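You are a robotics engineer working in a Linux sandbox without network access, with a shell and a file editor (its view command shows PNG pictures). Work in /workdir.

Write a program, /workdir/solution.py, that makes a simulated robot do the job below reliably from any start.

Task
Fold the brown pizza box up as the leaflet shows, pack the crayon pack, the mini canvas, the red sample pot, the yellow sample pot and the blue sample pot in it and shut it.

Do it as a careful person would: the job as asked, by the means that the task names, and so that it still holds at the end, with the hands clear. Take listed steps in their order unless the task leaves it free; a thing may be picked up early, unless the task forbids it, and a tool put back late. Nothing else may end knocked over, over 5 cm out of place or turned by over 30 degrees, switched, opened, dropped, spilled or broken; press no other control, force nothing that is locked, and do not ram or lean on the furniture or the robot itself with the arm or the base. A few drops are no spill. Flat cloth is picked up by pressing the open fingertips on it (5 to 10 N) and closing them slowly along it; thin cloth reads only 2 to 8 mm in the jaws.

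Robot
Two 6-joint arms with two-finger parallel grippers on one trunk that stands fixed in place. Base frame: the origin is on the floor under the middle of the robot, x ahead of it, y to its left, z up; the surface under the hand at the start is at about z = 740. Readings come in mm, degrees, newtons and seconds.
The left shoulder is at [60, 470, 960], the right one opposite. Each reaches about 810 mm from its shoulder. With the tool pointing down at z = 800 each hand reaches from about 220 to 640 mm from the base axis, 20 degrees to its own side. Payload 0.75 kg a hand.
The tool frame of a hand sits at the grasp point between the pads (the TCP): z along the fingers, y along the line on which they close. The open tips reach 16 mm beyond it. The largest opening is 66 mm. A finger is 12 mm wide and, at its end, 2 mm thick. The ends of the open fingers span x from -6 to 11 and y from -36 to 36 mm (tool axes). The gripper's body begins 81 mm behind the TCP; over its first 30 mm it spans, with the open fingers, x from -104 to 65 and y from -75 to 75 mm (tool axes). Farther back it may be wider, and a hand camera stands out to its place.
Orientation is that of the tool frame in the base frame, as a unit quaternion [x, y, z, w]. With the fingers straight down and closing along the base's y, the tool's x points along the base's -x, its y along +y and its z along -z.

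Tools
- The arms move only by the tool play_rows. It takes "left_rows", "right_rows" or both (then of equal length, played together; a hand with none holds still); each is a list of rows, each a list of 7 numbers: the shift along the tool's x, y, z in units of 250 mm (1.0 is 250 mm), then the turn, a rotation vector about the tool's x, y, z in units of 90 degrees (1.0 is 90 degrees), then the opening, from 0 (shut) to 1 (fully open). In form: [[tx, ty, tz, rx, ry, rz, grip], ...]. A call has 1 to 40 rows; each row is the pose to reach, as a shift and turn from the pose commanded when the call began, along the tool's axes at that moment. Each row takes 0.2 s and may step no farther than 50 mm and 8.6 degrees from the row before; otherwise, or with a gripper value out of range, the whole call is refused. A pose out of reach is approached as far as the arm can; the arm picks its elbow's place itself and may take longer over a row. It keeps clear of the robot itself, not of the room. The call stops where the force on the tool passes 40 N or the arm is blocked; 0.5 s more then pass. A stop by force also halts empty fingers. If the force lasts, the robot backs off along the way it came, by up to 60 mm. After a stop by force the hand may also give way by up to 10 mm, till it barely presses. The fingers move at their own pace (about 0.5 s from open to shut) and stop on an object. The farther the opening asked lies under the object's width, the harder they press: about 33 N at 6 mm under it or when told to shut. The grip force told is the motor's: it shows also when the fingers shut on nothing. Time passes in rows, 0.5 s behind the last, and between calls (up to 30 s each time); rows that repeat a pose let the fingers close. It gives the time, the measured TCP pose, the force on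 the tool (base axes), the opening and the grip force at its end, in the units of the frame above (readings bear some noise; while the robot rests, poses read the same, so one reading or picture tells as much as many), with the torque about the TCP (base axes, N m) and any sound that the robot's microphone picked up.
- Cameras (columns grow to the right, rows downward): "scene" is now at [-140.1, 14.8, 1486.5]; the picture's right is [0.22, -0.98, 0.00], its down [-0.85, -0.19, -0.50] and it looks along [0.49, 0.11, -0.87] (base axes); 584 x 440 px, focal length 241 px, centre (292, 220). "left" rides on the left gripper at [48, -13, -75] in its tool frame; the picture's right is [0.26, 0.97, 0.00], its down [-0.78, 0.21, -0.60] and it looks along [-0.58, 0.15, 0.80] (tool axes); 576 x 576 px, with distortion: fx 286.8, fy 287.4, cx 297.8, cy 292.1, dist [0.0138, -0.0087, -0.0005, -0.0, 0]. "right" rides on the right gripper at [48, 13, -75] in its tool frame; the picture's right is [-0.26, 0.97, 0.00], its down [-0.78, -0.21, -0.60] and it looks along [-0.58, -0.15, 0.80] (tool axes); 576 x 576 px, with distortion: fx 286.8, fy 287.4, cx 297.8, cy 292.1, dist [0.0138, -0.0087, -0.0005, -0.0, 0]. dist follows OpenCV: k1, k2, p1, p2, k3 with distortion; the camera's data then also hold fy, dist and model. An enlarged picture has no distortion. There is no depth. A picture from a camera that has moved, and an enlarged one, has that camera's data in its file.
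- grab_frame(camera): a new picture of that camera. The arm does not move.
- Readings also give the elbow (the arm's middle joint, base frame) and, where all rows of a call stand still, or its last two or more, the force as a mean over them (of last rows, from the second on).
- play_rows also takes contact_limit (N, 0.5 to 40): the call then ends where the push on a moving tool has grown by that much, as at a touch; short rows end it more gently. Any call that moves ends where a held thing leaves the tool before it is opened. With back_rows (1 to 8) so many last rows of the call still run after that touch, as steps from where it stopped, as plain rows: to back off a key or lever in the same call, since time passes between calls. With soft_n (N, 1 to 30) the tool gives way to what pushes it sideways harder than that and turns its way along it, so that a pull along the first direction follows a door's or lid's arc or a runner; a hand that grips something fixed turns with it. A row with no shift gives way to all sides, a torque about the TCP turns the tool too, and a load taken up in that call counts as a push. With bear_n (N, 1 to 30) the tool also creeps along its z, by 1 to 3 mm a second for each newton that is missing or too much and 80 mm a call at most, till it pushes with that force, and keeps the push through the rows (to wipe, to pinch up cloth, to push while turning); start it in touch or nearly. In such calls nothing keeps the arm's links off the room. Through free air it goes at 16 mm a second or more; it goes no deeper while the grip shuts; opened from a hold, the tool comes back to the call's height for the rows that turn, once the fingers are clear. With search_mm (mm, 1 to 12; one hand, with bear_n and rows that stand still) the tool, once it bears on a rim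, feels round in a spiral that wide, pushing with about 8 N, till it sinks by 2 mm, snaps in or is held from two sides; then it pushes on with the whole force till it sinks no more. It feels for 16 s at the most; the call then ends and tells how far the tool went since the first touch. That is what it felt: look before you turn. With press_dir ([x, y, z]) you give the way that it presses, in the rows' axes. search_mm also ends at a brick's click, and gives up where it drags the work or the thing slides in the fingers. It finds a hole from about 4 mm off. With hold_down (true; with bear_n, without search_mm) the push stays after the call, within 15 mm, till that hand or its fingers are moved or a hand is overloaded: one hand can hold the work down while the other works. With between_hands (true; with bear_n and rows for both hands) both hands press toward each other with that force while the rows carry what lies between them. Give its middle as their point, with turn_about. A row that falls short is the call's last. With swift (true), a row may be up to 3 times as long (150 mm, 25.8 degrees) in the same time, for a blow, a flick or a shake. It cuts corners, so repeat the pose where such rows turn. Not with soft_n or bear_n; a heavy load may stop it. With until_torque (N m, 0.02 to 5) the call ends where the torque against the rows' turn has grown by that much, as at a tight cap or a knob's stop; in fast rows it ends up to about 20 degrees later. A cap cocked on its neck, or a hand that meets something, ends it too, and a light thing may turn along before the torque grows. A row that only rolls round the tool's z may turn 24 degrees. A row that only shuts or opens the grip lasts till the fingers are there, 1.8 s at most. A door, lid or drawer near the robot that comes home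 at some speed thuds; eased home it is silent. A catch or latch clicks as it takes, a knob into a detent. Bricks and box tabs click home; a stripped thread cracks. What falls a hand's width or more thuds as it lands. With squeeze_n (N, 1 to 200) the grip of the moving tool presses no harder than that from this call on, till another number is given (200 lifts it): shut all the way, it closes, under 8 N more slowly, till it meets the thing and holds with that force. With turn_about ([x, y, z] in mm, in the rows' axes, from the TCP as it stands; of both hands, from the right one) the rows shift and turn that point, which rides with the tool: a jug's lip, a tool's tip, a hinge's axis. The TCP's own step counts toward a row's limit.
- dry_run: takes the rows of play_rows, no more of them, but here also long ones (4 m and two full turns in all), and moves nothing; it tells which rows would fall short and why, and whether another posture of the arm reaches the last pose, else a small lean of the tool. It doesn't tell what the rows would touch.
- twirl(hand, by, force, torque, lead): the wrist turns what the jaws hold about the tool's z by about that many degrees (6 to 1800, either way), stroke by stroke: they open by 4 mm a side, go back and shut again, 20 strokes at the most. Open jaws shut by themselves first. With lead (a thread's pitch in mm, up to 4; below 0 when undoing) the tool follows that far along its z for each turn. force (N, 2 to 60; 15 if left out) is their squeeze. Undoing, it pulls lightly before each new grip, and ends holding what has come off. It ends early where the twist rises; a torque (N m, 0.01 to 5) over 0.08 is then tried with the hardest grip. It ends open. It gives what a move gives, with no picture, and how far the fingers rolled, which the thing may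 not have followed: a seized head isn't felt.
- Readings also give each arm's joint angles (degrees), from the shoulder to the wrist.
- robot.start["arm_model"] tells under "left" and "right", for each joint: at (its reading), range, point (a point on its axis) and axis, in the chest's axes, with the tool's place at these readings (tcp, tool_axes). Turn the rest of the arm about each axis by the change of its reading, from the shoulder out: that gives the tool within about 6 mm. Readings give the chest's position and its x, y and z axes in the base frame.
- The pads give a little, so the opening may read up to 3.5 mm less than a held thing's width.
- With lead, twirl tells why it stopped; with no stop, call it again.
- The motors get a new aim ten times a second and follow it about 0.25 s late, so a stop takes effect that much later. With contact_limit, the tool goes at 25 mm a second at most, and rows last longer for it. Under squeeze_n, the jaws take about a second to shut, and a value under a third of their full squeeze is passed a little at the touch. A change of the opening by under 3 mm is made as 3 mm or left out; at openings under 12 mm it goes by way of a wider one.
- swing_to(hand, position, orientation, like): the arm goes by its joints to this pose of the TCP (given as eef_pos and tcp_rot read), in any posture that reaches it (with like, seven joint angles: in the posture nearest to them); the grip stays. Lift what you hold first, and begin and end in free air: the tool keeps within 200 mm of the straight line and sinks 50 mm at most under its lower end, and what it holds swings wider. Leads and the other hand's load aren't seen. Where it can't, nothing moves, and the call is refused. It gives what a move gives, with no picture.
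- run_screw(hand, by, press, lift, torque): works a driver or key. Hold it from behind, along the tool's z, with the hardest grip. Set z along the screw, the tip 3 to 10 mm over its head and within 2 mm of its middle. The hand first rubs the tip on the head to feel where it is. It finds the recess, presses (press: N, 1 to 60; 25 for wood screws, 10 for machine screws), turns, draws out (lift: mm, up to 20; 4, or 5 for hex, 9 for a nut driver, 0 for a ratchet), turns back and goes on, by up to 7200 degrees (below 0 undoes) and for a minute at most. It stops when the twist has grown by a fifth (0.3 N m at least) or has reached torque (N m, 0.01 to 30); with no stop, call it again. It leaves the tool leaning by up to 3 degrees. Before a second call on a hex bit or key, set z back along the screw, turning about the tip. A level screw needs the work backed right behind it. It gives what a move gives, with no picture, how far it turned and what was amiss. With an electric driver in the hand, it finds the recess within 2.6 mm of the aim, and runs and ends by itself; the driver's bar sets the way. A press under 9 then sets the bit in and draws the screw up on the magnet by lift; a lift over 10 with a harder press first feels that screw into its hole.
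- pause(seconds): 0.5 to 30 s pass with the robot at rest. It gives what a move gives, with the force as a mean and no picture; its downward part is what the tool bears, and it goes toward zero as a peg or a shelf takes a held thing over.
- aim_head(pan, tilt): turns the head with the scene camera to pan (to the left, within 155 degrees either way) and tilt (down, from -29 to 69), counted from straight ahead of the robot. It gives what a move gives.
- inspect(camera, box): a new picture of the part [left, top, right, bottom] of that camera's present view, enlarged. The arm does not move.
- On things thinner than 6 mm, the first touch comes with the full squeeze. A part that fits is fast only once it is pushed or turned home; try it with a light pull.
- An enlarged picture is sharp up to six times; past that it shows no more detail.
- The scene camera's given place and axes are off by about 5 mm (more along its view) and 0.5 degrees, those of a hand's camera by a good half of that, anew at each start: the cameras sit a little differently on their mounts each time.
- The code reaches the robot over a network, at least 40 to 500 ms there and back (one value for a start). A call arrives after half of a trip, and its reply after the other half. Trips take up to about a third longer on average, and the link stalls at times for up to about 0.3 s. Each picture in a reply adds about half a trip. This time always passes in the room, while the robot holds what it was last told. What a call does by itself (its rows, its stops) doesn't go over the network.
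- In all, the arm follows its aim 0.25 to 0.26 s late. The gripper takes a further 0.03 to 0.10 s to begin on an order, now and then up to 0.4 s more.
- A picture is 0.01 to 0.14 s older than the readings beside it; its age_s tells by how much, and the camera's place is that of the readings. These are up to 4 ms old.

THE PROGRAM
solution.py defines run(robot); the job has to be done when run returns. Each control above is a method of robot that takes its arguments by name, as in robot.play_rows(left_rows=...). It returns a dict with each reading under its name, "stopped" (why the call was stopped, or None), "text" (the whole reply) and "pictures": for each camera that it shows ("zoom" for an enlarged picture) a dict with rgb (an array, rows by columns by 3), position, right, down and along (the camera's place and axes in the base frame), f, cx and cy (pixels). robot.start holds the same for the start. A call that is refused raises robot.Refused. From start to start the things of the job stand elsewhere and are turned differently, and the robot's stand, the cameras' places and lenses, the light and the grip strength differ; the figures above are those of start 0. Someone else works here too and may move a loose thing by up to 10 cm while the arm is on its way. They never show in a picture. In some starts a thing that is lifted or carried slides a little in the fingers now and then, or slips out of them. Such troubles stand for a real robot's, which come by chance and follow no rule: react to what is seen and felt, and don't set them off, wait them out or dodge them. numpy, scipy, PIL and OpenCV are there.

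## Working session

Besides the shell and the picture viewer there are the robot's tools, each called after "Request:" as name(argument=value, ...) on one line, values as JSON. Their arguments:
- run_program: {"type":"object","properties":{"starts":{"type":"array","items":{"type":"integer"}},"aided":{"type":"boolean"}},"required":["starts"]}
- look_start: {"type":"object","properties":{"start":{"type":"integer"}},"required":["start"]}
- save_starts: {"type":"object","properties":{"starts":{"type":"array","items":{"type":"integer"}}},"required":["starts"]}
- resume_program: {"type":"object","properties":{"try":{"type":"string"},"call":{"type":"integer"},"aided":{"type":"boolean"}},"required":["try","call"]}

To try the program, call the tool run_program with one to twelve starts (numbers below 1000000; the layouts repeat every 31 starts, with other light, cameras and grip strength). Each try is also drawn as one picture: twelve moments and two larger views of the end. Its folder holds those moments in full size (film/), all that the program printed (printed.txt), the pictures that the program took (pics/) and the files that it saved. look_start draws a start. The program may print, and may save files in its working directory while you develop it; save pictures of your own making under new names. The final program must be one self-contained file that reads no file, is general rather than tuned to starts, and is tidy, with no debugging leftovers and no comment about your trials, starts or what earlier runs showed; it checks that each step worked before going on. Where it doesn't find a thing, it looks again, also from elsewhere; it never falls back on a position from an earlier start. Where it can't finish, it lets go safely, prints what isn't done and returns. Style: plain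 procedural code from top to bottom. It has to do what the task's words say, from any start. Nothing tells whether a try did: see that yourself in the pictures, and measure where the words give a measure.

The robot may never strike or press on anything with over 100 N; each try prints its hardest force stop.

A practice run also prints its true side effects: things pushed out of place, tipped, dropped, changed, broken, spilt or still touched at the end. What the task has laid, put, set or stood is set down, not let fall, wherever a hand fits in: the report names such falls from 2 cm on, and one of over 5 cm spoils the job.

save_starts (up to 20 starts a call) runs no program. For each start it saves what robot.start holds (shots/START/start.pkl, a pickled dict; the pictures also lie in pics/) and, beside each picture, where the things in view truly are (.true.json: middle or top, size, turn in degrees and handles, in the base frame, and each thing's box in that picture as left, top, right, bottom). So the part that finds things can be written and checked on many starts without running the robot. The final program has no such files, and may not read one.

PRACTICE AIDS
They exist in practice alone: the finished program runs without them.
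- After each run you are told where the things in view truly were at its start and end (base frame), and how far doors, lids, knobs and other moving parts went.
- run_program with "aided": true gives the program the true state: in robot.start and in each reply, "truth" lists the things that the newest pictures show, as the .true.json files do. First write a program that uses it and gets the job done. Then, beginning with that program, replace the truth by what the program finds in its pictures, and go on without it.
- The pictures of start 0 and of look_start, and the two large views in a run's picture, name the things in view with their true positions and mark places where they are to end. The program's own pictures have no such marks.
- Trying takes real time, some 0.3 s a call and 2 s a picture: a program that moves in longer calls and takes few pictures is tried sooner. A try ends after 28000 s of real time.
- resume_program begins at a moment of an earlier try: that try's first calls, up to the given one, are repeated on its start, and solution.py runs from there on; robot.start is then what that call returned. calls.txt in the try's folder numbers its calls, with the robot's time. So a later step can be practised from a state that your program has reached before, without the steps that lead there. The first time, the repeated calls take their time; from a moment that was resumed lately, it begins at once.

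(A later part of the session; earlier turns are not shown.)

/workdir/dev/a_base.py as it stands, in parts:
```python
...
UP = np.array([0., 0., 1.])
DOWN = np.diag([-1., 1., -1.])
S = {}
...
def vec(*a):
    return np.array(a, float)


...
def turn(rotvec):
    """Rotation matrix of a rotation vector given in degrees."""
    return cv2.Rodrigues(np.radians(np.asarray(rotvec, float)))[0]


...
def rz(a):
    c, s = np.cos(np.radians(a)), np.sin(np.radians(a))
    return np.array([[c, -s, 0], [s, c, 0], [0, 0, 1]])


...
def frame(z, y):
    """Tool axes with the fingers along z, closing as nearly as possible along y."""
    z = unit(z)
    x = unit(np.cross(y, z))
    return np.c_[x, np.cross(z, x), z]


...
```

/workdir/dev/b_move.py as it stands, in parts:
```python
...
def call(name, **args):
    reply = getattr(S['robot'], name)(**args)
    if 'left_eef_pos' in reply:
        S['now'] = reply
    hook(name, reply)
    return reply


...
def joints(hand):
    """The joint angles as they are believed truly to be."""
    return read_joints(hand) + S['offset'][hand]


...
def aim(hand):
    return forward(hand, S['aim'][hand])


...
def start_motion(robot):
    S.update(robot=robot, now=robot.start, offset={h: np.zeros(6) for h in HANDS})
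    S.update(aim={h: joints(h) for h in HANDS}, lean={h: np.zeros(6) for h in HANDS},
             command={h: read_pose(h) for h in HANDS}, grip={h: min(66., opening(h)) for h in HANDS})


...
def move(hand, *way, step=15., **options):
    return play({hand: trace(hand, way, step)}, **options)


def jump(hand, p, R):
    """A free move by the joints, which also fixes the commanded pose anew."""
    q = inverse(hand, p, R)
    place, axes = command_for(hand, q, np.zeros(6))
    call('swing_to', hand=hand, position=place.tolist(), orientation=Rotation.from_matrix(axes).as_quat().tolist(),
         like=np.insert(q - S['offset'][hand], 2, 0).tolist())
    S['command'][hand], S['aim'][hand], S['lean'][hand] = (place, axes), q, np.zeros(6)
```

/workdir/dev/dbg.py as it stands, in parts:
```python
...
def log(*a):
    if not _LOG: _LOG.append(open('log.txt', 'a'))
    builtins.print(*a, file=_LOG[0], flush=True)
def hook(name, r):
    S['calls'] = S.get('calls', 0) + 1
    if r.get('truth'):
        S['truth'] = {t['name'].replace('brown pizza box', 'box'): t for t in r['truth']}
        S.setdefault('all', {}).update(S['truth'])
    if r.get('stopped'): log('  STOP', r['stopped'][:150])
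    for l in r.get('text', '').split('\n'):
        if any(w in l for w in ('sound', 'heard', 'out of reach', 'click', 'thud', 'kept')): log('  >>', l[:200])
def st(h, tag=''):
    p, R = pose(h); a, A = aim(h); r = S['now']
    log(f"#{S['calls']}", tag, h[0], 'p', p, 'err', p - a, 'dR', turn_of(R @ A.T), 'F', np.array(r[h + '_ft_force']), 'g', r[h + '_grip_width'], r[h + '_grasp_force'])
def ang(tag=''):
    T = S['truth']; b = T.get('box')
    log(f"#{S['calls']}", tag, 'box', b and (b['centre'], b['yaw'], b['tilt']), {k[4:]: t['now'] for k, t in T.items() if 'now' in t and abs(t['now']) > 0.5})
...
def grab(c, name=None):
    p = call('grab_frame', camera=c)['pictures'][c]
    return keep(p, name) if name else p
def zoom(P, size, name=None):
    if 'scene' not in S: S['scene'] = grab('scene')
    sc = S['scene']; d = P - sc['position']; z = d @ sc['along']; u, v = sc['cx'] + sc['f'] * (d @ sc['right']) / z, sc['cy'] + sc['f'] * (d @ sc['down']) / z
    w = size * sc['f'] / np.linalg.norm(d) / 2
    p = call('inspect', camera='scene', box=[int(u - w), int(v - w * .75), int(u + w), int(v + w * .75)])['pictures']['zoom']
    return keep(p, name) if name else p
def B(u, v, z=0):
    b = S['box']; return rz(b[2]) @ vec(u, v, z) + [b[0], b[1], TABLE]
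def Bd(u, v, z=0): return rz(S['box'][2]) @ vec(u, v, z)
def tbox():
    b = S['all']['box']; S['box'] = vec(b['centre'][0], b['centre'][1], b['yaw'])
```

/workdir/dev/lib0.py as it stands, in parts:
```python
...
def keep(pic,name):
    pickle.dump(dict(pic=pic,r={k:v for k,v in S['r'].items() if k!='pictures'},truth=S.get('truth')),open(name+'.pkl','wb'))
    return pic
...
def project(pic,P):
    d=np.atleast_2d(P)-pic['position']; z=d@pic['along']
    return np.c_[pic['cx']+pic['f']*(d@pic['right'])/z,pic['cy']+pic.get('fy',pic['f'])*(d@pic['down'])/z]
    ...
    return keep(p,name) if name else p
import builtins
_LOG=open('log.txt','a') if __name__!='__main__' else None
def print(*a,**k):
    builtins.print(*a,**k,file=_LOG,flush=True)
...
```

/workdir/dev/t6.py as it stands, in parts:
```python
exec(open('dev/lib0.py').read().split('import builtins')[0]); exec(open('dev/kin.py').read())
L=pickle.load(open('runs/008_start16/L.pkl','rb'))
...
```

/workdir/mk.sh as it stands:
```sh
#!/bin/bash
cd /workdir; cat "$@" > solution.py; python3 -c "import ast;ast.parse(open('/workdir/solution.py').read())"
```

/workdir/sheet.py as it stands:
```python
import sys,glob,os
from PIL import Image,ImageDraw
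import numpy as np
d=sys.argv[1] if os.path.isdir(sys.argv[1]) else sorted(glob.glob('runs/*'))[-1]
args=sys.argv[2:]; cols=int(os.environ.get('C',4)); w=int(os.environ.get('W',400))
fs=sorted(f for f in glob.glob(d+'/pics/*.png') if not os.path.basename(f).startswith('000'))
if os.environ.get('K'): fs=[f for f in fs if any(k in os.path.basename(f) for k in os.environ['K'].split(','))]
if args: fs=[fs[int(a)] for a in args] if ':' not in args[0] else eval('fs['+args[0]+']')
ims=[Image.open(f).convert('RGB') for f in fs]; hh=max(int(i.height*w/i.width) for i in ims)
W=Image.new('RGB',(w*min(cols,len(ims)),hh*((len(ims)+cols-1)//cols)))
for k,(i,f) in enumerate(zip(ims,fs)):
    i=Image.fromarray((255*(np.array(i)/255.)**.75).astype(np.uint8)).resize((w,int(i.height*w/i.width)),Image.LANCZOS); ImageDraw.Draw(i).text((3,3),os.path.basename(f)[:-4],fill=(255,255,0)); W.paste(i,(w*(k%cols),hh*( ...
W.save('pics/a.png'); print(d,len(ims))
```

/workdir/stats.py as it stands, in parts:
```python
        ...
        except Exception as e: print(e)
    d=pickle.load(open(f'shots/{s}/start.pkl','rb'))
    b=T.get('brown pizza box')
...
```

Request:
run_program(starts=[1], aided=true)

```text
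start 1: the program ran to its end; ended at 58 s after 30 calls; force stops 0; side effects: none; picture: runs/009_start1/film.png
truly, at the start (base frame, mm): brown pizza box middle [380.0, 59.0, 741.0], turned -8.0 degrees; crayon pack middle [418.0, -220.0, 748.0], turned -6.0 degrees; brown pizza box inside top [380.0, 60.0, 742.0], turned -8.0 degrees; mini canvas middle [317.0, -277.0, 748.0], turned -21.0 degrees; red sample pot middle [566.0, -125.0, 749.0], turned -114.0 degrees; yellow sample pot middle [537.0, -236.0, 749.0], turned -144.0 degrees; blue sample pot middle [608.0, -263.0, 749.0], turned -45.0 degrees; brown pizza box front wall middle [362.0, -61.0, 741.0], turned to -0.0 degrees (shut 90.0, open 0.0); brown pizza box left side middle [264.0, 76.0, 741.0], turned to -0.0 degrees (shut 90.0, open 0.0); brown pizza box wall top middle [358.0, -89.0, 741.0], turned to -0.0 degrees (shut 90.0, open 0.0); brown pizza box left front ear middle [246.0, -44.0, 741.0], turned to -0.0 degrees (shut 90.0, open 0.0); brown pizza box right side middle [495.0, 42.0, 741.0], turned to 0.0 degrees (shut 90.0, open 0.0); brown pizza box inner wall middle [354.0, -116.0, 741.0], turned to -0.0 degrees (shut 90.0, open 0.0); brown pizza box back wall middle [397.0, 178.0, 741.0], turned to -0.0 degrees (shut 90.0, open 0.0); brown pizza box right front ear middle [477.0, -78.0, 741.0], turned to -0.0 degrees (shut 90.0, open 0.0); brown pizza box left back ear middle [282.0, 195.0, 741.0], turned to 0.0 degrees (shut 90.0, open 0.0)
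truly, at the end (base frame, mm): brown pizza box middle [356.0, 58.0, 741.0], turned -12.0 degrees; crayon pack middle [418.0, -220.0, 748.0], turned -6.0 degrees; brown pizza box inside top [356.0, 59.0, 742.0], turned -12.0 degrees; mini canvas middle [317.0, -277.0, 748.0], turned -21.0 degrees; red sample pot middle [566.0, -125.0, 749.0], turned -114.0 degrees; yellow sample pot middle [537.0, -236.0, 749.0], turned -144.0 degrees; blue sample pot middle [608.0, -263.0, 749.0], turned -45.0 degrees; brown pizza box left side middle [242.0, 81.0, 745.0], turned to 7.7 degrees (shut 90.0, open 0.0); brown pizza box left back ear middle [266.0, 199.0, 745.0], turned to 0.2 degrees (shut 90.0, open 0.0); brown pizza box left front ear middle [218.0, -38.0, 745.0], turned to 0.2 degrees (shut 90.0, open 0.0); brown pizza box back wall middle [380.0, 176.0, 741.0], turned to -0.0 degrees (shut 90.0, open 0.0); brown pizza box front wall middle [332.0, -60.0, 741.0], turned to 0.0 degrees (shut 90.0, open 0.0); brown pizza box wall top middle [326.0, -88.0, 741.0], turned to -0.0 degrees (shut 90.0, open 0.0); brown pizza box right side middle [471.0, 35.0, 741.0], turned to 0.0 degrees (shut 90.0, open 0.0); brown pizza box inner wall middle [321.0, -115.0, 741.0], turned to -0.0 degrees (shut 90.0, open 0.0); brown pizza box right back ear middle [494.0, 152.0, 741.0], turned to 0.0 degrees (shut 90.0, open 0.0)
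truly, parts that move: brown pizza box front wall turns from 90 (shut) to 0 (open) degrees: -0 at the start, -0 to 0.1 on the way, 0 at the end; brown pizza box left side turns from 90 (shut) to 0 (open) degrees: -0 at the start, -0 to 31.7 on the way, 7.7 at the end; brown pizza box wall top turns from 90 (shut) to 0 (open) degrees: -0 at the start, -0 to -0 on the way, -0 at the end; brown pizza box left front ear turns from 90 (shut) to 0 (open) degrees: -0 at the start, -0 to 0.2 on the way, 0.2 at the end; brown pizza box right side turns from 90 (shut) to 0 (open) degrees: 0 at the start, 0 to 0 on the way, 0 at the end; brown pizza box inner wall turns from 90 (shut) to 0 (open) degrees: -0 at the start, -0 to -0 on the way, -0 at the end; brown pizza box back wall turns from 90 (shut) to 0 (open) degrees: -0 at the start, -0 to 0.1 on the way, -0 at the end; brown pizza box right front ear turns from 90 (shut) to 0 (open) degrees: -0 at the start, -0 to -0 on the way, 0 at the end
```

```bash
cd /workdir; cat $(ls -d runs/* | tail -1)/log.txt; python3 sheet.py x
```

```text
#3  l p [267.8  76.1 854.5] err [ 1.   0.4 -5.5] dR [0.8 0.5 0.3] F [ 2.4 -4.3 -1.3] g 66.0 0.0
#4  l p [264.5  71.2 777. ] err [-0.5 -1.7  1.8] dR [-0.1 -0.  -0. ] F [ 1.2 -0.2 -0.6] g 66.0 0.0
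#6 press l p [265.4  70.6 754.5] err [ 0.4 -2.4  9.3] dR [-0.5 -0.4  0.2] F [-4.1  4.6  9.4] g 65.4 0.0
#9  box ([380.0, 58.0, 741.0], -8.0, 0) {}
#10 close l p [267.7  69.4 755.3] err [-0.2 -3.1 10. ] dR [-0.7 -0.5 -0. ] F [-4.6  5.2 11. ] g 61.4 2.4
#10  box ([380.0, 58.0, 741.0], -8.0, 0) {}
#11 close l p [269.4  68.7 755.2] err [-0.5 -3.5  9.8] dR [-0.7 -0.1  0.1] F [-3.8  2.5  8.5] g 60.5 4.6
#11  box ([382.0, 56.0, 741.0], -8.0, 0) {'left side': 0.6}
#13 tilt 3 54 l p [272.5  66.8 757.3] err [ 0.3 -5.1  9.9] dR [-0.8 -0.4  0.3] F [-3.5  1.6 12. ] g 60.5 3.8
#13  box ([384.0, 55.0, 741.0], -8.0, 0) {'left side': 5.5}
#14 tilt 8 52 l p [274.5  66.6 759.8] err [-0.2 -5.  10.3] dR [-0.7 -0.3  0.3] F [-1.9 -1.4 13.2] g 60.1 5.2
#14  box ([384.0, 54.0, 741.0], -8.0, 0) {'left side': 11.4}
#16 tilt 14 50 l p [277.   66.  762.4] err [-0.8 -5.1 10.8] dR [-0.7 -0.4  0.3] F [-2.4  1.1 12.2] g 59.8 4.8
#16  box ([385.0, 54.0, 741.0], -8.0, 0) {'left side': 18.5}
#17 tilt 20 46 l p [281.   65.5 765.5] err [-1.  -4.9 12.6] dR [-0.9 -0.1  0.4] F [-5.5  4.9 10.2] g 59.2 6.3
#17  box ([385.0, 54.0, 741.0], -8.0, 0) {'left side': 25.8}
#19 tilt 25 40 l p [283.7  64.2 766.9] err [-3.1 -5.5 14. ] dR [-0.9  0.1  0.2] F [-3.8  2.3 13.5] g 58.3 6.1
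#19  box ([386.0, 53.0, 741.0], -8.0, 0) {'left side': 31.7}
#20 tilt 25 30 l p [292.2  64.6 761.8] err [ 1.  -4.5 11. ] dR [-1.  -0.5 -0.1] F [-0.7  0.6  2.8] g 34.1 0.1
#20  box ([386.0, 53.0, 741.0], -8.0, 0) {'left side': 10.9}
#21 tilt 15 20 l p [292.3  64.8 758.1] err [-0.2 -4.1 10. ] dR [-0.9 -0.4 -0.1] F [-0.4  2.1 10.9] g 20.1 0.0
#21  box ([385.0, 54.0, 741.0], -9.0, 0) {'left side': 10.9}
#23 tilt 5 12 l p [292.5  63.7 756.5] err [-0.9 -5.  10. ] dR [-1.2 -0.4  0. ] F [-3.4  1.3 10.4] g 10.8 0.1
#23  box ([383.0, 53.0, 741.0], -9.0, 0) {'left side': 7.8}
#24 tilt 0 12 l p [291.6  63.8 755.8] err [-0.5 -5.2  9.8] dR [-1.  -0.4  0.1] F [-3.3  1.4 14. ] g 11.8 1.3
#24  box ([384.0, 53.0, 741.0], -9.0, 0) {}
#26 free box ([356.0, 58.0, 741.0], -12.0, 0) {'left side': 7.7}
#27 wait box ([356.0, 58.0, 741.0], -12.0, 0) {'left side': 7.7}
#28 wait box ([356.0, 58.0, 741.0], -12.0, 0) {'left side': 7.7}
#29 wait box ([356.0, 58.0, 741.0], -12.0, 0) {'left side': 7.7}
runs/009_start1 11
```

View /workdir/pics/a.png

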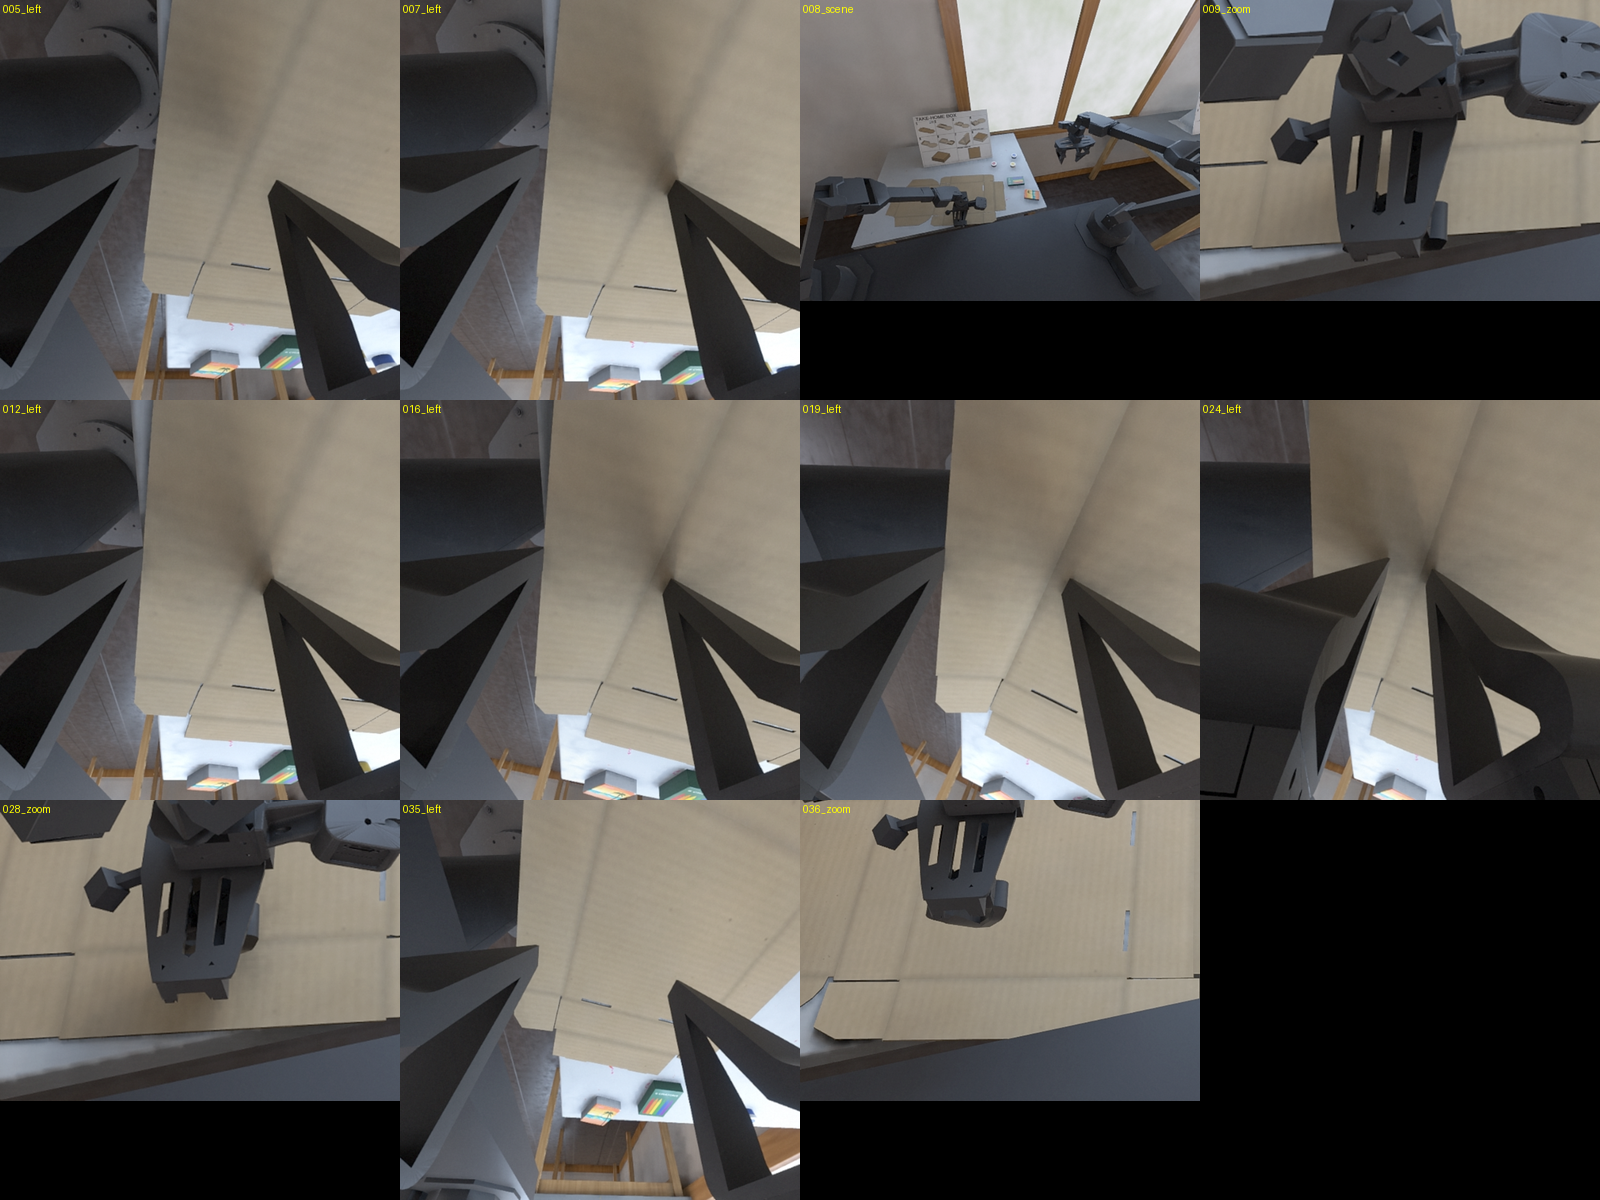

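```bash
cd /workdir; cat > dev/t7.py <<'E'
exec(open('dev/lib0.py').read().split('import builtins')[0])
ims=[]
for s in range(31):
    pic=pickle.load(open(f'shots/{s}/start.pkl','rb'))['pictures']['scene']
    k=.25; x=np.arange(900,50,-1/k); y=np.arange(850,-450,-1/k); X,Y=np.meshgrid(x,y,indexing='ij')
    q=project(pic,np.c_[X.ravel(),Y.ravel(),X.ravel()*0+740]).reshape(*X.shape,2).astype(np.float32)
    im=cv2.remap(pic['rgb'],q[...,0],q[...,1],cv2.INTER_CUBIC); im=(255*(im/255.)**.6).astype(np.uint8)
    for xx in range(200,900,200): im[int((900-xx)*k),::3]=(255,0,0)
    for yy in range(-400,850,200): im[::3,int((850-yy)*k)]=(255,0,0) if yy else (0,0,255)
    for sy in(470,-470):
        for r,c in((600,(0,255,0)),(700,(255,255,0))): cv2.circle(im,(int((850-sy)*k),int(840*k)),int(r*k),c,1)
    cv2.putText(im,str(s),(3,15),0,.5,(255,255,255),1); ims.append(im)
ims+= [ims[0]*0]*4
Image.fromarray(np.vstack([np.hstack(ims[i*5:i*5+5]) for i in range(7)])).save('pics/a.png')
pic=pickle.load(open(f'shots/0/start.pkl','rb'))['pictures']['scene']
for z in(833,820,850):
  for u,v in((390,257),(160,217),(583,291)):
    d=pic['along']+pic['right']*(u-292)/pic['f']+pic['down']*(v-220)/pic['f']; print(z,pic['position']+d*(z-pic['position'][2])/d[2])
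E
python3 dev/t7.py
```

```text
833 [ 169.6 -205.8  833. ]
833 [150.1 505.5 833. ]
833 [ 182.3 -712.   833. ]
820 [ 175.8 -210.1  820. ]
820 [155.9 515.2 820. ]
820 [ 188.7 -726.5  820. ]
850 [ 161.6 -200.   850. ]
850 [142.5 492.7 850. ]
850 [ 173.9 -693.1  850. ]
```

View /workdir/pics/a.png

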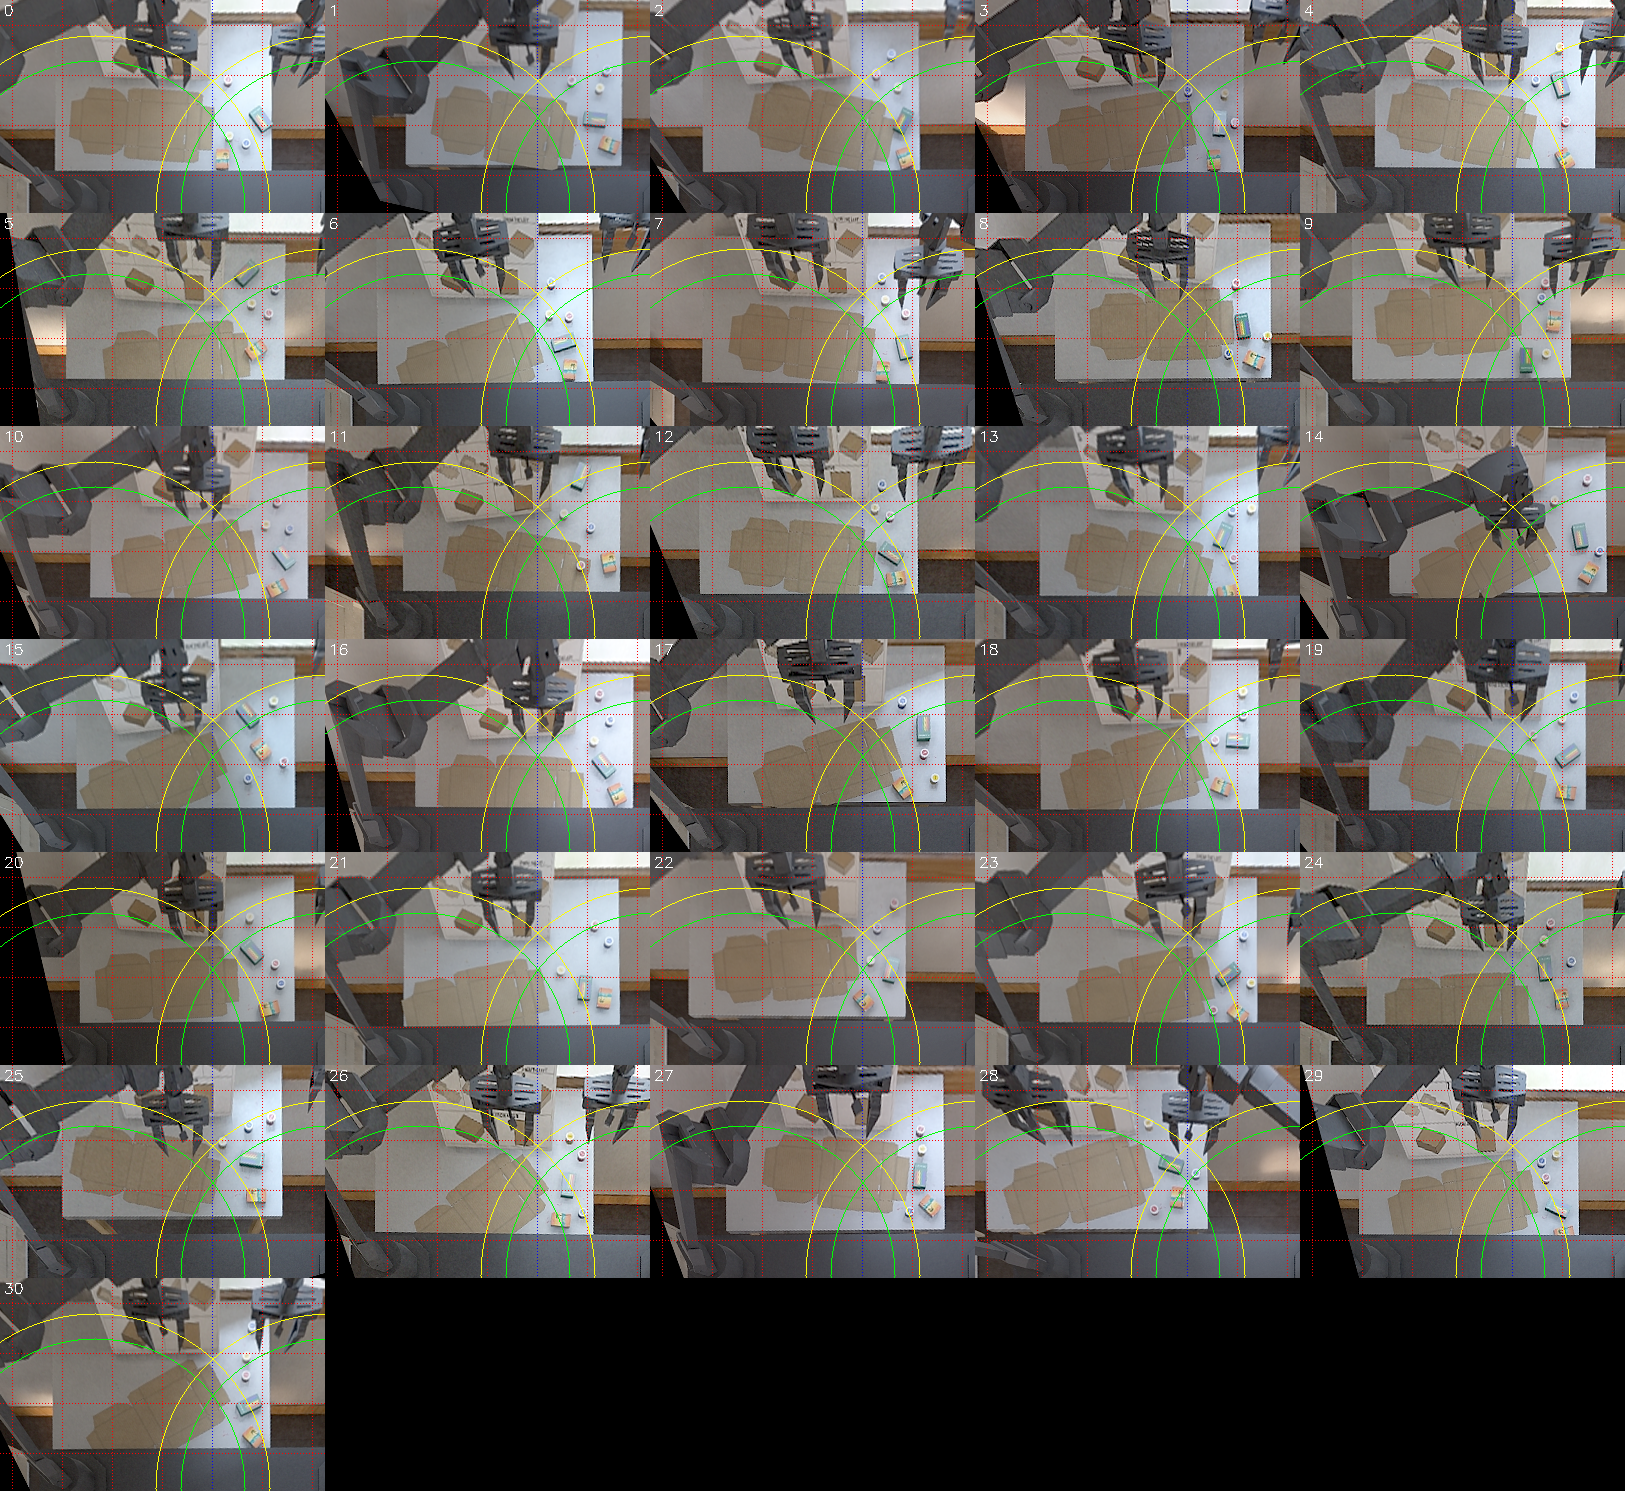

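```bash
cd /workdir; python3 - <<'E'
import json
for s in range(31):
    T={}
    for c in ['scene','left','right']:
        for t in json.load(open(f'shots/{s}/pics/000_{c}.true.json'))['things']: T[t['name']]=t
    o=[(n,t['foot_top_z'],t['tilt']) for n,t in T.items() if 'pizza' not in n and 'leaf' not in n and (t['foot_top_z'][0]!=740 or t['tilt'])]
    o+=[(n[16:],t['now']) for n,t in T.items() if abs(t.get('now',0))>.2]
    if o: print(s,o)
E
cat > dev/e4.py <<'E'
def drag(h,goal):
    R=frame(-UP,Bd(1,0)); a=B(0,0,16)
    move(h,(a+30*UP,R,66)); move(h,(a-8*UP,R),step=5)
    R2=rz(goal[2]-S['box'][2])@R; b=vec(goal[0],goal[1],756)
    move(h,(b-8*UP,R2),step=8); move(h,(b+60*UP,R2),step=8); grab('scene'); tbox(); ang('dragged')
def run(robot):
    start_motion(robot); hook('',robot.start)
    S['offset']['left']=vec(-0.14,0.34,-0.2,-0.14,0.39,0.62); S['offset']['right']=vec(1.95,-0.72,1.1,-3.09,-2.82,-1.2)
    S['box']=vec(379.55,59.01,-8.44)
    jump('right',vec(300,-400,1000),DOWN); h='left'
    jump(h,B(0,0,120),frame(-UP,Bd(1,0)))
    drag(h,(405,170,0))
    R=frame(-UP,Bd(1,0))
    def at(u,z,tilt,g):
        A=turn(Bd(0,1)*tilt)@R
        return B(u,0,z)-A@vec(3,g/2,16),A,g
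    move(h,at(-83,20,-1.4,66)); st(h)
    move(h,at(-83,-8,-1.4,66),step=5); st(h,'press'); grab(h); ang()
    move(h,at(-83,-8,-1.4,54),at(-83,-8,-1.4,54),step=5,squeeze_n=6); st(h,'close'); ang()
    for t,g in((8,52),(20,50),(32,48),(40,48)):
        move(h,at(-83,-8,t,g),step=8); st(h,f'tilt {t} {g}'); ang()
    grab(h)
    move(h,at(-83,-8,40,66),at(-83,-8,40,66)); ang('open')
    move(h,at(-83,-8,0,66),step=8); ang('untilt'); st(h); grab(h)
    for g in(52,45,35,25,15,8):
        move(h,at(-83,-8,0,g),at(-83,-8,0,g),step=5,squeeze_n=10); st(h,f'close {g}'); ang()
    grab(h)
    move(h,at(-83,-8,0,66),at(-83,-8,0,66)); ang('open')
    zoom(B(-100,0,20),350)
E
./mk.sh dev/a_base.py dev/b_move.py dev/dbg.py dev/e4.py
cat > last.sh <<'E'
#!/bin/bash
cd /workdir; d=$(ls -d runs/* | tail -1); cat $d/log.txt | tail -${N:-200}; tail -5 $d/printed.txt | cut -c1-300; python3 sheet.py $d "$@"
E
chmod +x last.sh
```

```text
2 [('crayon pack', [740.0, 759.0], 2)]
5 [('mini canvas', [740.0, 758.0], 2)]
11 [('red sample pot', [742.0, 761.0], 0)]
```

Request:
run_program(starts=[1], aided=true)

```text
start 1: the program ran to its end; ended at 45 s after 29 calls; force stops 0; side effects: kit box is still touched; kit box left side is still touched; picture: runs/010_start1/film.png
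truly, at the start (base frame, mm): brown pizza box middle [380.0, 59.0, 741.0], turned -8.0 degrees; crayon pack middle [418.0, -220.0, 748.0], turned -6.0 degrees; brown pizza box inside top [380.0, 60.0, 742.0], turned -8.0 degrees; mini canvas middle [317.0, -277.0, 748.0], turned -21.0 degrees; red sample pot middle [566.0, -125.0, 749.0], turned -114.0 degrees; yellow sample pot middle [537.0, -236.0, 749.0], turned -144.0 degrees; blue sample pot middle [608.0, -263.0, 749.0], turned -45.0 degrees; brown pizza box front wall middle [362.0, -61.0, 741.0], turned to -0.0 degrees (shut 90.0, open 0.0); brown pizza box left side middle [264.0, 76.0, 741.0], turned to -0.0 degrees (shut 90.0, open 0.0); brown pizza box wall top middle [358.0, -89.0, 741.0], turned to -0.0 degrees (shut 90.0, open 0.0); brown pizza box left front ear middle [246.0, -44.0, 741.0], turned to -0.0 degrees (shut 90.0, open 0.0); brown pizza box right side middle [495.0, 42.0, 741.0], turned to 0.0 degrees (shut 90.0, open 0.0); brown pizza box inner wall middle [354.0, -116.0, 741.0], turned to -0.0 degrees (shut 90.0, open 0.0); brown pizza box back wall middle [397.0, 178.0, 741.0], turned to -0.0 degrees (shut 90.0, open 0.0); brown pizza box right front ear middle [477.0, -78.0, 741.0], turned to -0.0 degrees (shut 90.0, open 0.0); brown pizza box left back ear middle [282.0, 195.0, 741.0], turned to 0.0 degrees (shut 90.0, open 0.0)
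truly, at the end (base frame, mm): brown pizza box middle [414.0, 136.0, 741.0], turned -10.0 degrees; crayon pack middle [418.0, -220.0, 748.0], turned -6.0 degrees; brown pizza box inside top [415.0, 137.0, 742.0], turned -10.0 degrees; mini canvas middle [317.0, -277.0, 748.0], turned -21.0 degrees; red sample pot middle [566.0, -125.0, 749.0], turned -114.0 degrees; yellow sample pot middle [537.0, -236.0, 749.0], turned -144.0 degrees; blue sample pot middle [608.0, -263.0, 749.0], turned -45.0 degrees; brown pizza box left side middle [300.0, 155.0, 749.0], turned to 18.0 degrees (shut 90.0, open 0.0); brown pizza box left back ear middle [321.0, 274.0, 749.0], turned to 0.1 degrees (shut 90.0, open 0.0); brown pizza box left front ear middle [280.0, 36.0, 749.0], turned to -0.0 degrees (shut 90.0, open 0.0); brown pizza box front wall middle [394.0, 17.0, 741.0], turned to 0.0 degrees (shut 90.0, open 0.0); brown pizza box back wall middle [435.0, 255.0, 741.0], turned to 0.0 degrees (shut 90.0, open 0.0); brown pizza box wall top middle [389.0, -11.0, 741.0], turned to -0.0 degrees (shut 90.0, open 0.0); brown pizza box inner wall middle [384.0, -39.0, 741.0], turned to -0.0 degrees (shut 90.0, open 0.0); brown pizza box right side middle [530.0, 116.0, 741.0], turned to 0.0 degrees (shut 90.0, open 0.0); brown pizza box left lid wing middle [349.0, 392.0, 741.0], turned to 0.1 degrees (shut 90.0, open 0.0)
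truly, parts that move: brown pizza box front wall turns from 90 (shut) to 0 (open) degrees: -0 at the start, -0 to 0.4 on the way, 0 at the end; brown pizza box left side turns from 90 (shut) to 0 (open) degrees: -0 at the start, -0 to 45.9 on the way, 18 at the end; brown pizza box wall top turns from 90 (shut) to 0 (open) degrees: -0 at the start, -0 to -0 on the way, -0 at the end; brown pizza box left front ear turns from 90 (shut) to 0 (open) degrees: -0 at the start, -0 to -0 on the way, -0 at the end; brown pizza box right side turns from 90 (shut) to 0 (open) degrees: 0 at the start, 0 to 0 on the way, 0 at the end; brown pizza box inner wall turns from 90 (shut) to 0 (open) degrees: -0 at the start, -0 to -0 on the way, -0 at the end; brown pizza box back wall turns from 90 (shut) to 0 (open) degrees: -0 at the start, -0 to 0.1 on the way, 0 at the end; brown pizza box right front ear turns from 90 (shut) to 0 (open) degrees: -0 at the start, -0 to -0 on the way, 0 at the end
```

```bash
cd /workdir; K=left,zoom C=5 W=320 ./last.sh
```

```text
#8 dragged box ([401.0, 142.0, 741.0], -9.0, 0) {}
#9  l p [284.9 156.4 776.1] err [-0.6 -0.9  0.9] dR [-0.3 -0.2 -0.2] F [ 0.   0.  -0.7] g 66.0 0.0
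#10 press l p [286.2 156.4 755.1] err [ 0.6 -0.9  7.9] dR [-0.2 -0.3 -0.1] F [-4.6  8.2 19.2] g 66.0 0.2
#11  box ([403.0, 140.0, 741.0], -9.0, 0) {}
#12 close l p [293.3 152.1 755.2] err [ 1.8 -4.2  7.8] dR [-0.4 -0.3 -0. ] F [-4.5  2.2 15. ] g 57.4 4.0
#12  box ([406.0, 137.0, 741.0], -9.0, 0) {}
#13 tilt 8 52 l p [296.7 151.5 759.5] err [ 1.4 -4.2  8.1] dR [-0.8 -0.6  0. ] F [-1.8 -0.2 13.5] g 57.0 6.5
#13  box ([407.0, 136.0, 741.0], -9.0, 0) {'left side': 10.3}
#14 tilt 20 50 l p [301.4 150.7 765. ] err [ 0.7 -4.1  9.4] dR [-0.7 -0.3  0.1] F [-2.9  3.3 10.4] g 56.1 4.7
#14  box ([407.0, 136.0, 741.0], -9.0, 0) {'left side': 24.0}
#15 tilt 32 48 l p [307.8 150.5 768.4] err [ 0.9 -3.4 10.1] dR [-0.7 -0.2  0.2] F [-3.   1.4 13.2] g 55.2 4.8
#15  box ([407.0, 136.0, 741.0], -9.0, 0) {'left side': 37.5}
#16 tilt 40 48 l p [311.5 150.1 770.1] err [ 0.9 -3.2 10.4] dR [-0.7 -0.1  0.2] F [-1.1  0.9 10. ] g 53.6 3.2
#16  box ([407.0, 136.0, 741.0], -9.0, 0) {'left side': 45.9}
#18 open box ([407.0, 136.0, 741.0], -9.0, 0) {'left side': 18.5}
#19 untilt box ([407.0, 136.0, 741.0], -9.0, 0) {'left side': 18.5}
#19  l p [288.8 152.3 755.5] err [ 2.8 -4.9  7.5] dR [-1.  -0.8 -0.2] F [-3.6  0.7  5.5] g 65.4 0.0
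#21 close 52 l p [294.  151.7 755.7] err [ 1.1 -4.4  7.7] dR [-0.6 -0.4 -0.2] F [-3.5  1.   9.2] g 52.4 0.2
#21  box ([406.0, 137.0, 741.0], -9.0, 0) {'left side': 18.8}
#22 close 45 l p [295.5 151.3 756. ] err [-0.9 -4.2  8. ] dR [-0.7 -0.3 -0.4] F [-4.3  0.2 10.5] g 48.7 9.4
#22  box ([409.0, 136.0, 741.0], -9.0, 0) {'left side': 19.2}
#23 close 35 l p [299.9 150.  755.9] err [-1.4 -4.7  7.9] dR [-0.6 -0.3 -0.3] F [-4.3  0.7 12.4] g 45.9 8.4
#23  box ([415.0, 136.0, 741.0], -9.0, 0) {'left side': 19.7}
#24 close 25 l p [305.9 148.7 755.7] err [-0.4 -5.3  7.7] dR [-0.7 -0.5 -0.4] F [-5.1 -0.8 12.2] g 45.3 8.1
#24  box ([421.0, 134.0, 741.0], -9.0, 0) {'left side': 20.1}
#25 close 15 l p [310.7 147.9 756. ] err [-0.5 -5.3  8. ] dR [-0.7 -0.5 -0.1] F [-3.6 -0.2 13.7] g 45.0 8.9
#25  box ([425.0, 134.0, 741.0], -8.0, 0) {'left side': 20.3}
#26 close 8 l p [313.8 147.  755.9] err [-0.8 -5.7  7.9] dR [-0.9 -0.5 -0.3] F [-4.2  1.6  8.4] g 45.0 8.4
#26  box ([429.0, 133.0, 741.0], -8.0, 0) {'left side': 20.4}
#28 open box ([414.0, 136.0, 741.0], -10.0, 0) {'left side': 18.0}
runs/010_start1 5
```

View /workdir/pics/a.png

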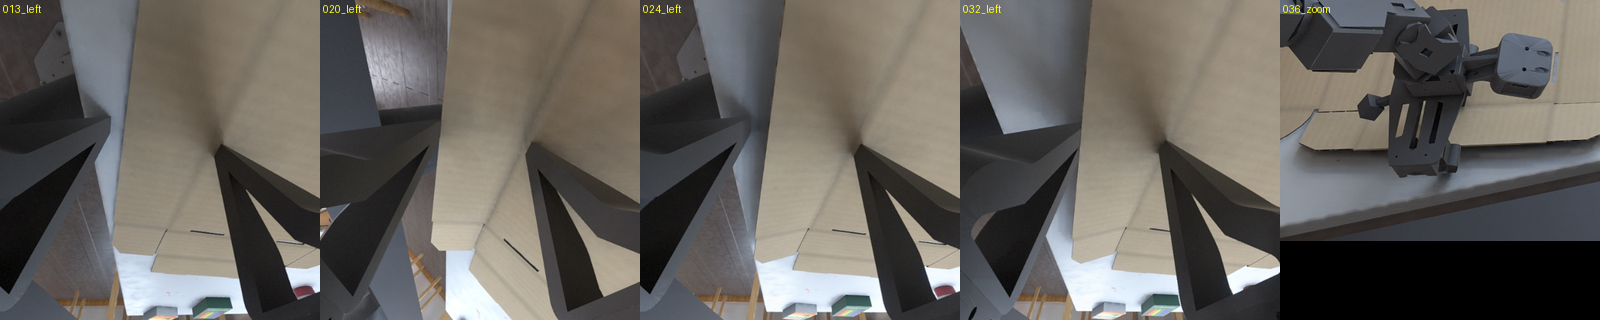

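```bash
cd /workdir; cat runs/010_start1/calls.txt | sed -n 17,21p; cat > dev/e4.py <<'E'
def run(robot):
    start_motion(robot); hook('',robot.start)
    S['offset']['left']=vec(-0.14,0.34,-0.2,-0.14,0.39,0.62); S['offset']['right']=vec(1.95,-0.72,1.1,-3.09,-2.82,-1.2)
    h='left'; S['aim'][h]=joints(h); tbox(); S['box']=vec(407,136,-8.8)
    R=frame(-UP,Bd(1,0))
    move(h,(aim(h)[0]+3*UP,None,66),step=3)
    jump(h,B(-114,0,50),R); grab('scene'); ang(); tbox()
    def at(th,d,g,lean=0,L=51):
        # flap at th; its edge d up the outer finger's face; tool leaning inward by lean
        A=turn(Bd(0,1)*lean)@R
        e=B(-91-L*np.cos(np.radians(th)),0,1+L*np.sin(np.radians(th)))
        gg=d/np.tan(np.radians(min(90,th-lean)))
        return e+A@vec(-3,gg/2,d-16),A,g
    def ramp(a,b,d=13): return [at(t,d,0,max(0,t-90)) for t in np.linspace(a,b,int(abs(b-a)/8)+2)[1:]]
    p,A,g=at(18,13,66); move(h,(p+20*UP,A,60),(p,A,60),step=8); st(h); grab(h)
    move(h,(p,A,0),(p,A,0),(p,A,0),(p,A,0),(p,A,0),squeeze_n=8); st(h,'pinch'); ang()
    a=18
    for b in(30,45,60,75,90):
        move(h,*ramp(a,b),step=8); a=b; st(h,f'to {b}'); ang()
        if b in(45,90): grab(h)
    move(h,(None,None,66),(None,None,66),(None,None,66)); ang('open'); 
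    p=B(-91-14,0,36); move(h,(p+50*UP,R,66)); ang('free'); grab('scene'); ang('free'); tbox()
    for top in(110,130,150):
        th=S['truth']['box left side']['now']; p,A,g=at(th,22,66)
        move(h,(p+30*UP,A,66),(p,A,66),step=8); move(h,*[(p,A,0)]*6,squeeze_n=10); st(h,'pinch'); ang()
        move(h,*ramp(th,top,22),step=10); st(h,f'to {top}'); ang(); grab(h)
        if top==130: call('pause',seconds=15); ang('held')
        move(h,*ramp(top,85,22),step=12); move(h,*[(None,None,66)]*3); move(h,(B(-105,0,90),R,66)); ang('free'); grab('scene'); ang('free'); tbox()
    call('pause',seconds=20); ang('later')
    zoom(B(-100,0,20),350)
E
./mk.sh dev/a_base.py dev/b_move.py dev/dbg.py dev/e4.py
```

```text
17 30.5 s play_rows
18 34.1 s play_rows
19 34.2 s grab_frame
20 35.9 s play_rows
21 37.8 s play_rows
```

Request:
resume_program(try="runs/010_start1", call=19, aided=true)

```text
start 1: the program crashed; ended at 119 s after 35 calls; force stops 0; side effects: kit box left side is still touched; picture: runs/011_start1/film.png
truly, at the start (base frame, mm): brown pizza box middle [380.0, 59.0, 741.0], turned -8.0 degrees; crayon pack middle [418.0, -220.0, 748.0], turned -6.0 degrees; brown pizza box inside top [380.0, 60.0, 742.0], turned -8.0 degrees; mini canvas middle [317.0, -277.0, 748.0], turned -21.0 degrees; red sample pot middle [566.0, -125.0, 749.0], turned -114.0 degrees; yellow sample pot middle [537.0, -236.0, 749.0], turned -144.0 degrees; blue sample pot middle [608.0, -263.0, 749.0], turned -45.0 degrees; brown pizza box front wall middle [362.0, -61.0, 741.0], turned to -0.0 degrees (shut 90.0, open 0.0); brown pizza box left side middle [264.0, 76.0, 741.0], turned to -0.0 degrees (shut 90.0, open 0.0); brown pizza box wall top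 middle [358.0, -89.0, 741.0], turned to -0.0 degrees (shut 90.0, open 0.0); brown pizza box left front ear middle [246.0, -44.0, 741.0], turned to -0.0 degrees (shut 90.0, open 0.0); brown pizza box right side middle [495.0, 42.0, 741.0], turned to 0.0 degrees (shut 90.0, open 0.0); brown pizza box inner wall middle [354.0, -116.0, 741.0], turned to -0.0 degrees (shut 90.0, open 0.0); brown pizza box back wall middle [397.0, 178.0, 741.0], turned to -0.0 degrees (shut 90.0, open 0.0); brown pizza box right front ear middle [477.0, -78.0, 741.0], turned to -0.0 degrees (shut 90.0, open 0.0); brown pizza box left back ear middle [282.0, 195.0, 741.0], turned to 0.0 degrees (shut 90.0, open 0.0)
truly, at the end (base frame, mm): brown pizza box middle [485.0, 137.0, 741.0], turned -1.0 degrees; crayon pack middle [418.0, -220.0, 748.0], turned -6.0 degrees; mini canvas middle [317.0, -277.0, 748.0], turned -21.0 degrees; red sample pot middle [566.0, -125.0, 749.0], turned -114.0 degrees; yellow sample pot middle [537.0, -236.0, 749.0], turned -144.0 degrees; blue sample pot middle [608.0, -263.0, 749.0], turned -45.0 degrees; brown pizza box left side middle [367.0, 138.0, 741.0], turned to 0.9 degrees (shut 90.0, open 0.0); brown pizza box left front ear middle [366.0, 17.0, 741.0], turned to 0.1 degrees (shut 90.0, open 0.0); brown pizza box left back ear middle [370.0, 258.0, 741.0], turned to 0.2 degrees (shut 90.0, open 0.0); brown pizza box front wall middle [483.0, 16.0, 741.0], turned to 0.0 degrees (shut 90.0, open 0.0); brown pizza box back wall middle [486.0, 257.0, 741.0], turned to 0.0 degrees (shut 90.0, open 0.0); brown pizza box wall top middle [482.0, -13.0, 741.0], turned to 0.0 degrees (shut 90.0, open 0.0); brown pizza box inner wall middle [482.0, -40.0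, 741.0], turned to 0.0 degrees (shut 90.0, open 0.0); brown pizza box right side middle [602.0, 135.0, 741.0], turned to 0.0 degrees (shut 90.0, open 0.0); brown pizza box left lid wing middle [380.0, 380.0, 741.0], turned to 0.7 degrees (shut 90.0, open 0.0); brown pizza box right front ear middle [599.0, 13.0, 741.0], turned to 0.1 degrees (shut 90.0, open 0.0)
truly, parts that move: brown pizza box front wall turns from 90 (shut) to 0 (open) degrees: -0 at the start, -0 to 0.2 on the way, 0 at the end; brown pizza box left side turns from 90 (shut) to 0 (open) degrees: -0 at the start, -0 to 45.9 on the way, 0.9 at the end; brown pizza box wall top turns from 90 (shut) to 0 (open) degrees: -0 at the start, -0 to -0 on the way, 0 at the end; brown pizza box left front ear turns from 90 (shut) to 0 (open) degrees: -0 at the start, -0 to 0.1 on the way, 0.1 at the end; brown pizza box right side turns from 90 (shut) to 0 (open) degrees: 0 at the start, 0 to 0 on the way, 0 at the end; brown pizza box inner wall turns from 90 (shut) to 0 (open) degrees: -0 at the start, -0 to -0 on the way, 0 at the end; brown pizza box back wall turns from 90 (shut) to 0 (open) degrees: -0 at the start, -0 to 0.1 on the way, 0 at the end; brown pizza box right front ear turns from 90 (shut) to 0 (open) degrees: -0 at the start, -0 to 0.1 on the way, 0.1 at the end
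Traceback (most recent call last):
  File "solution.py", line 303, in run
    move(h,*ramp(th,top,22),step=10); st(h,f'to {top}'); ang(); grab(h)
    ~~~~^^^^^^^^^^^^^^^^^^^^^^^^^^^^
  File "solution.py", line 229, in move
    return play({hand: trace(hand, way, step)}, **options)
                       ~~~~~^^^^^^^^^^^^^^^^^
  File "solution.py", line 192, in trace
    raise GiveUp('the %s arm cannot follow its way' % hand)
<run_path>.GiveUp: the left arm cannot follow its way
```

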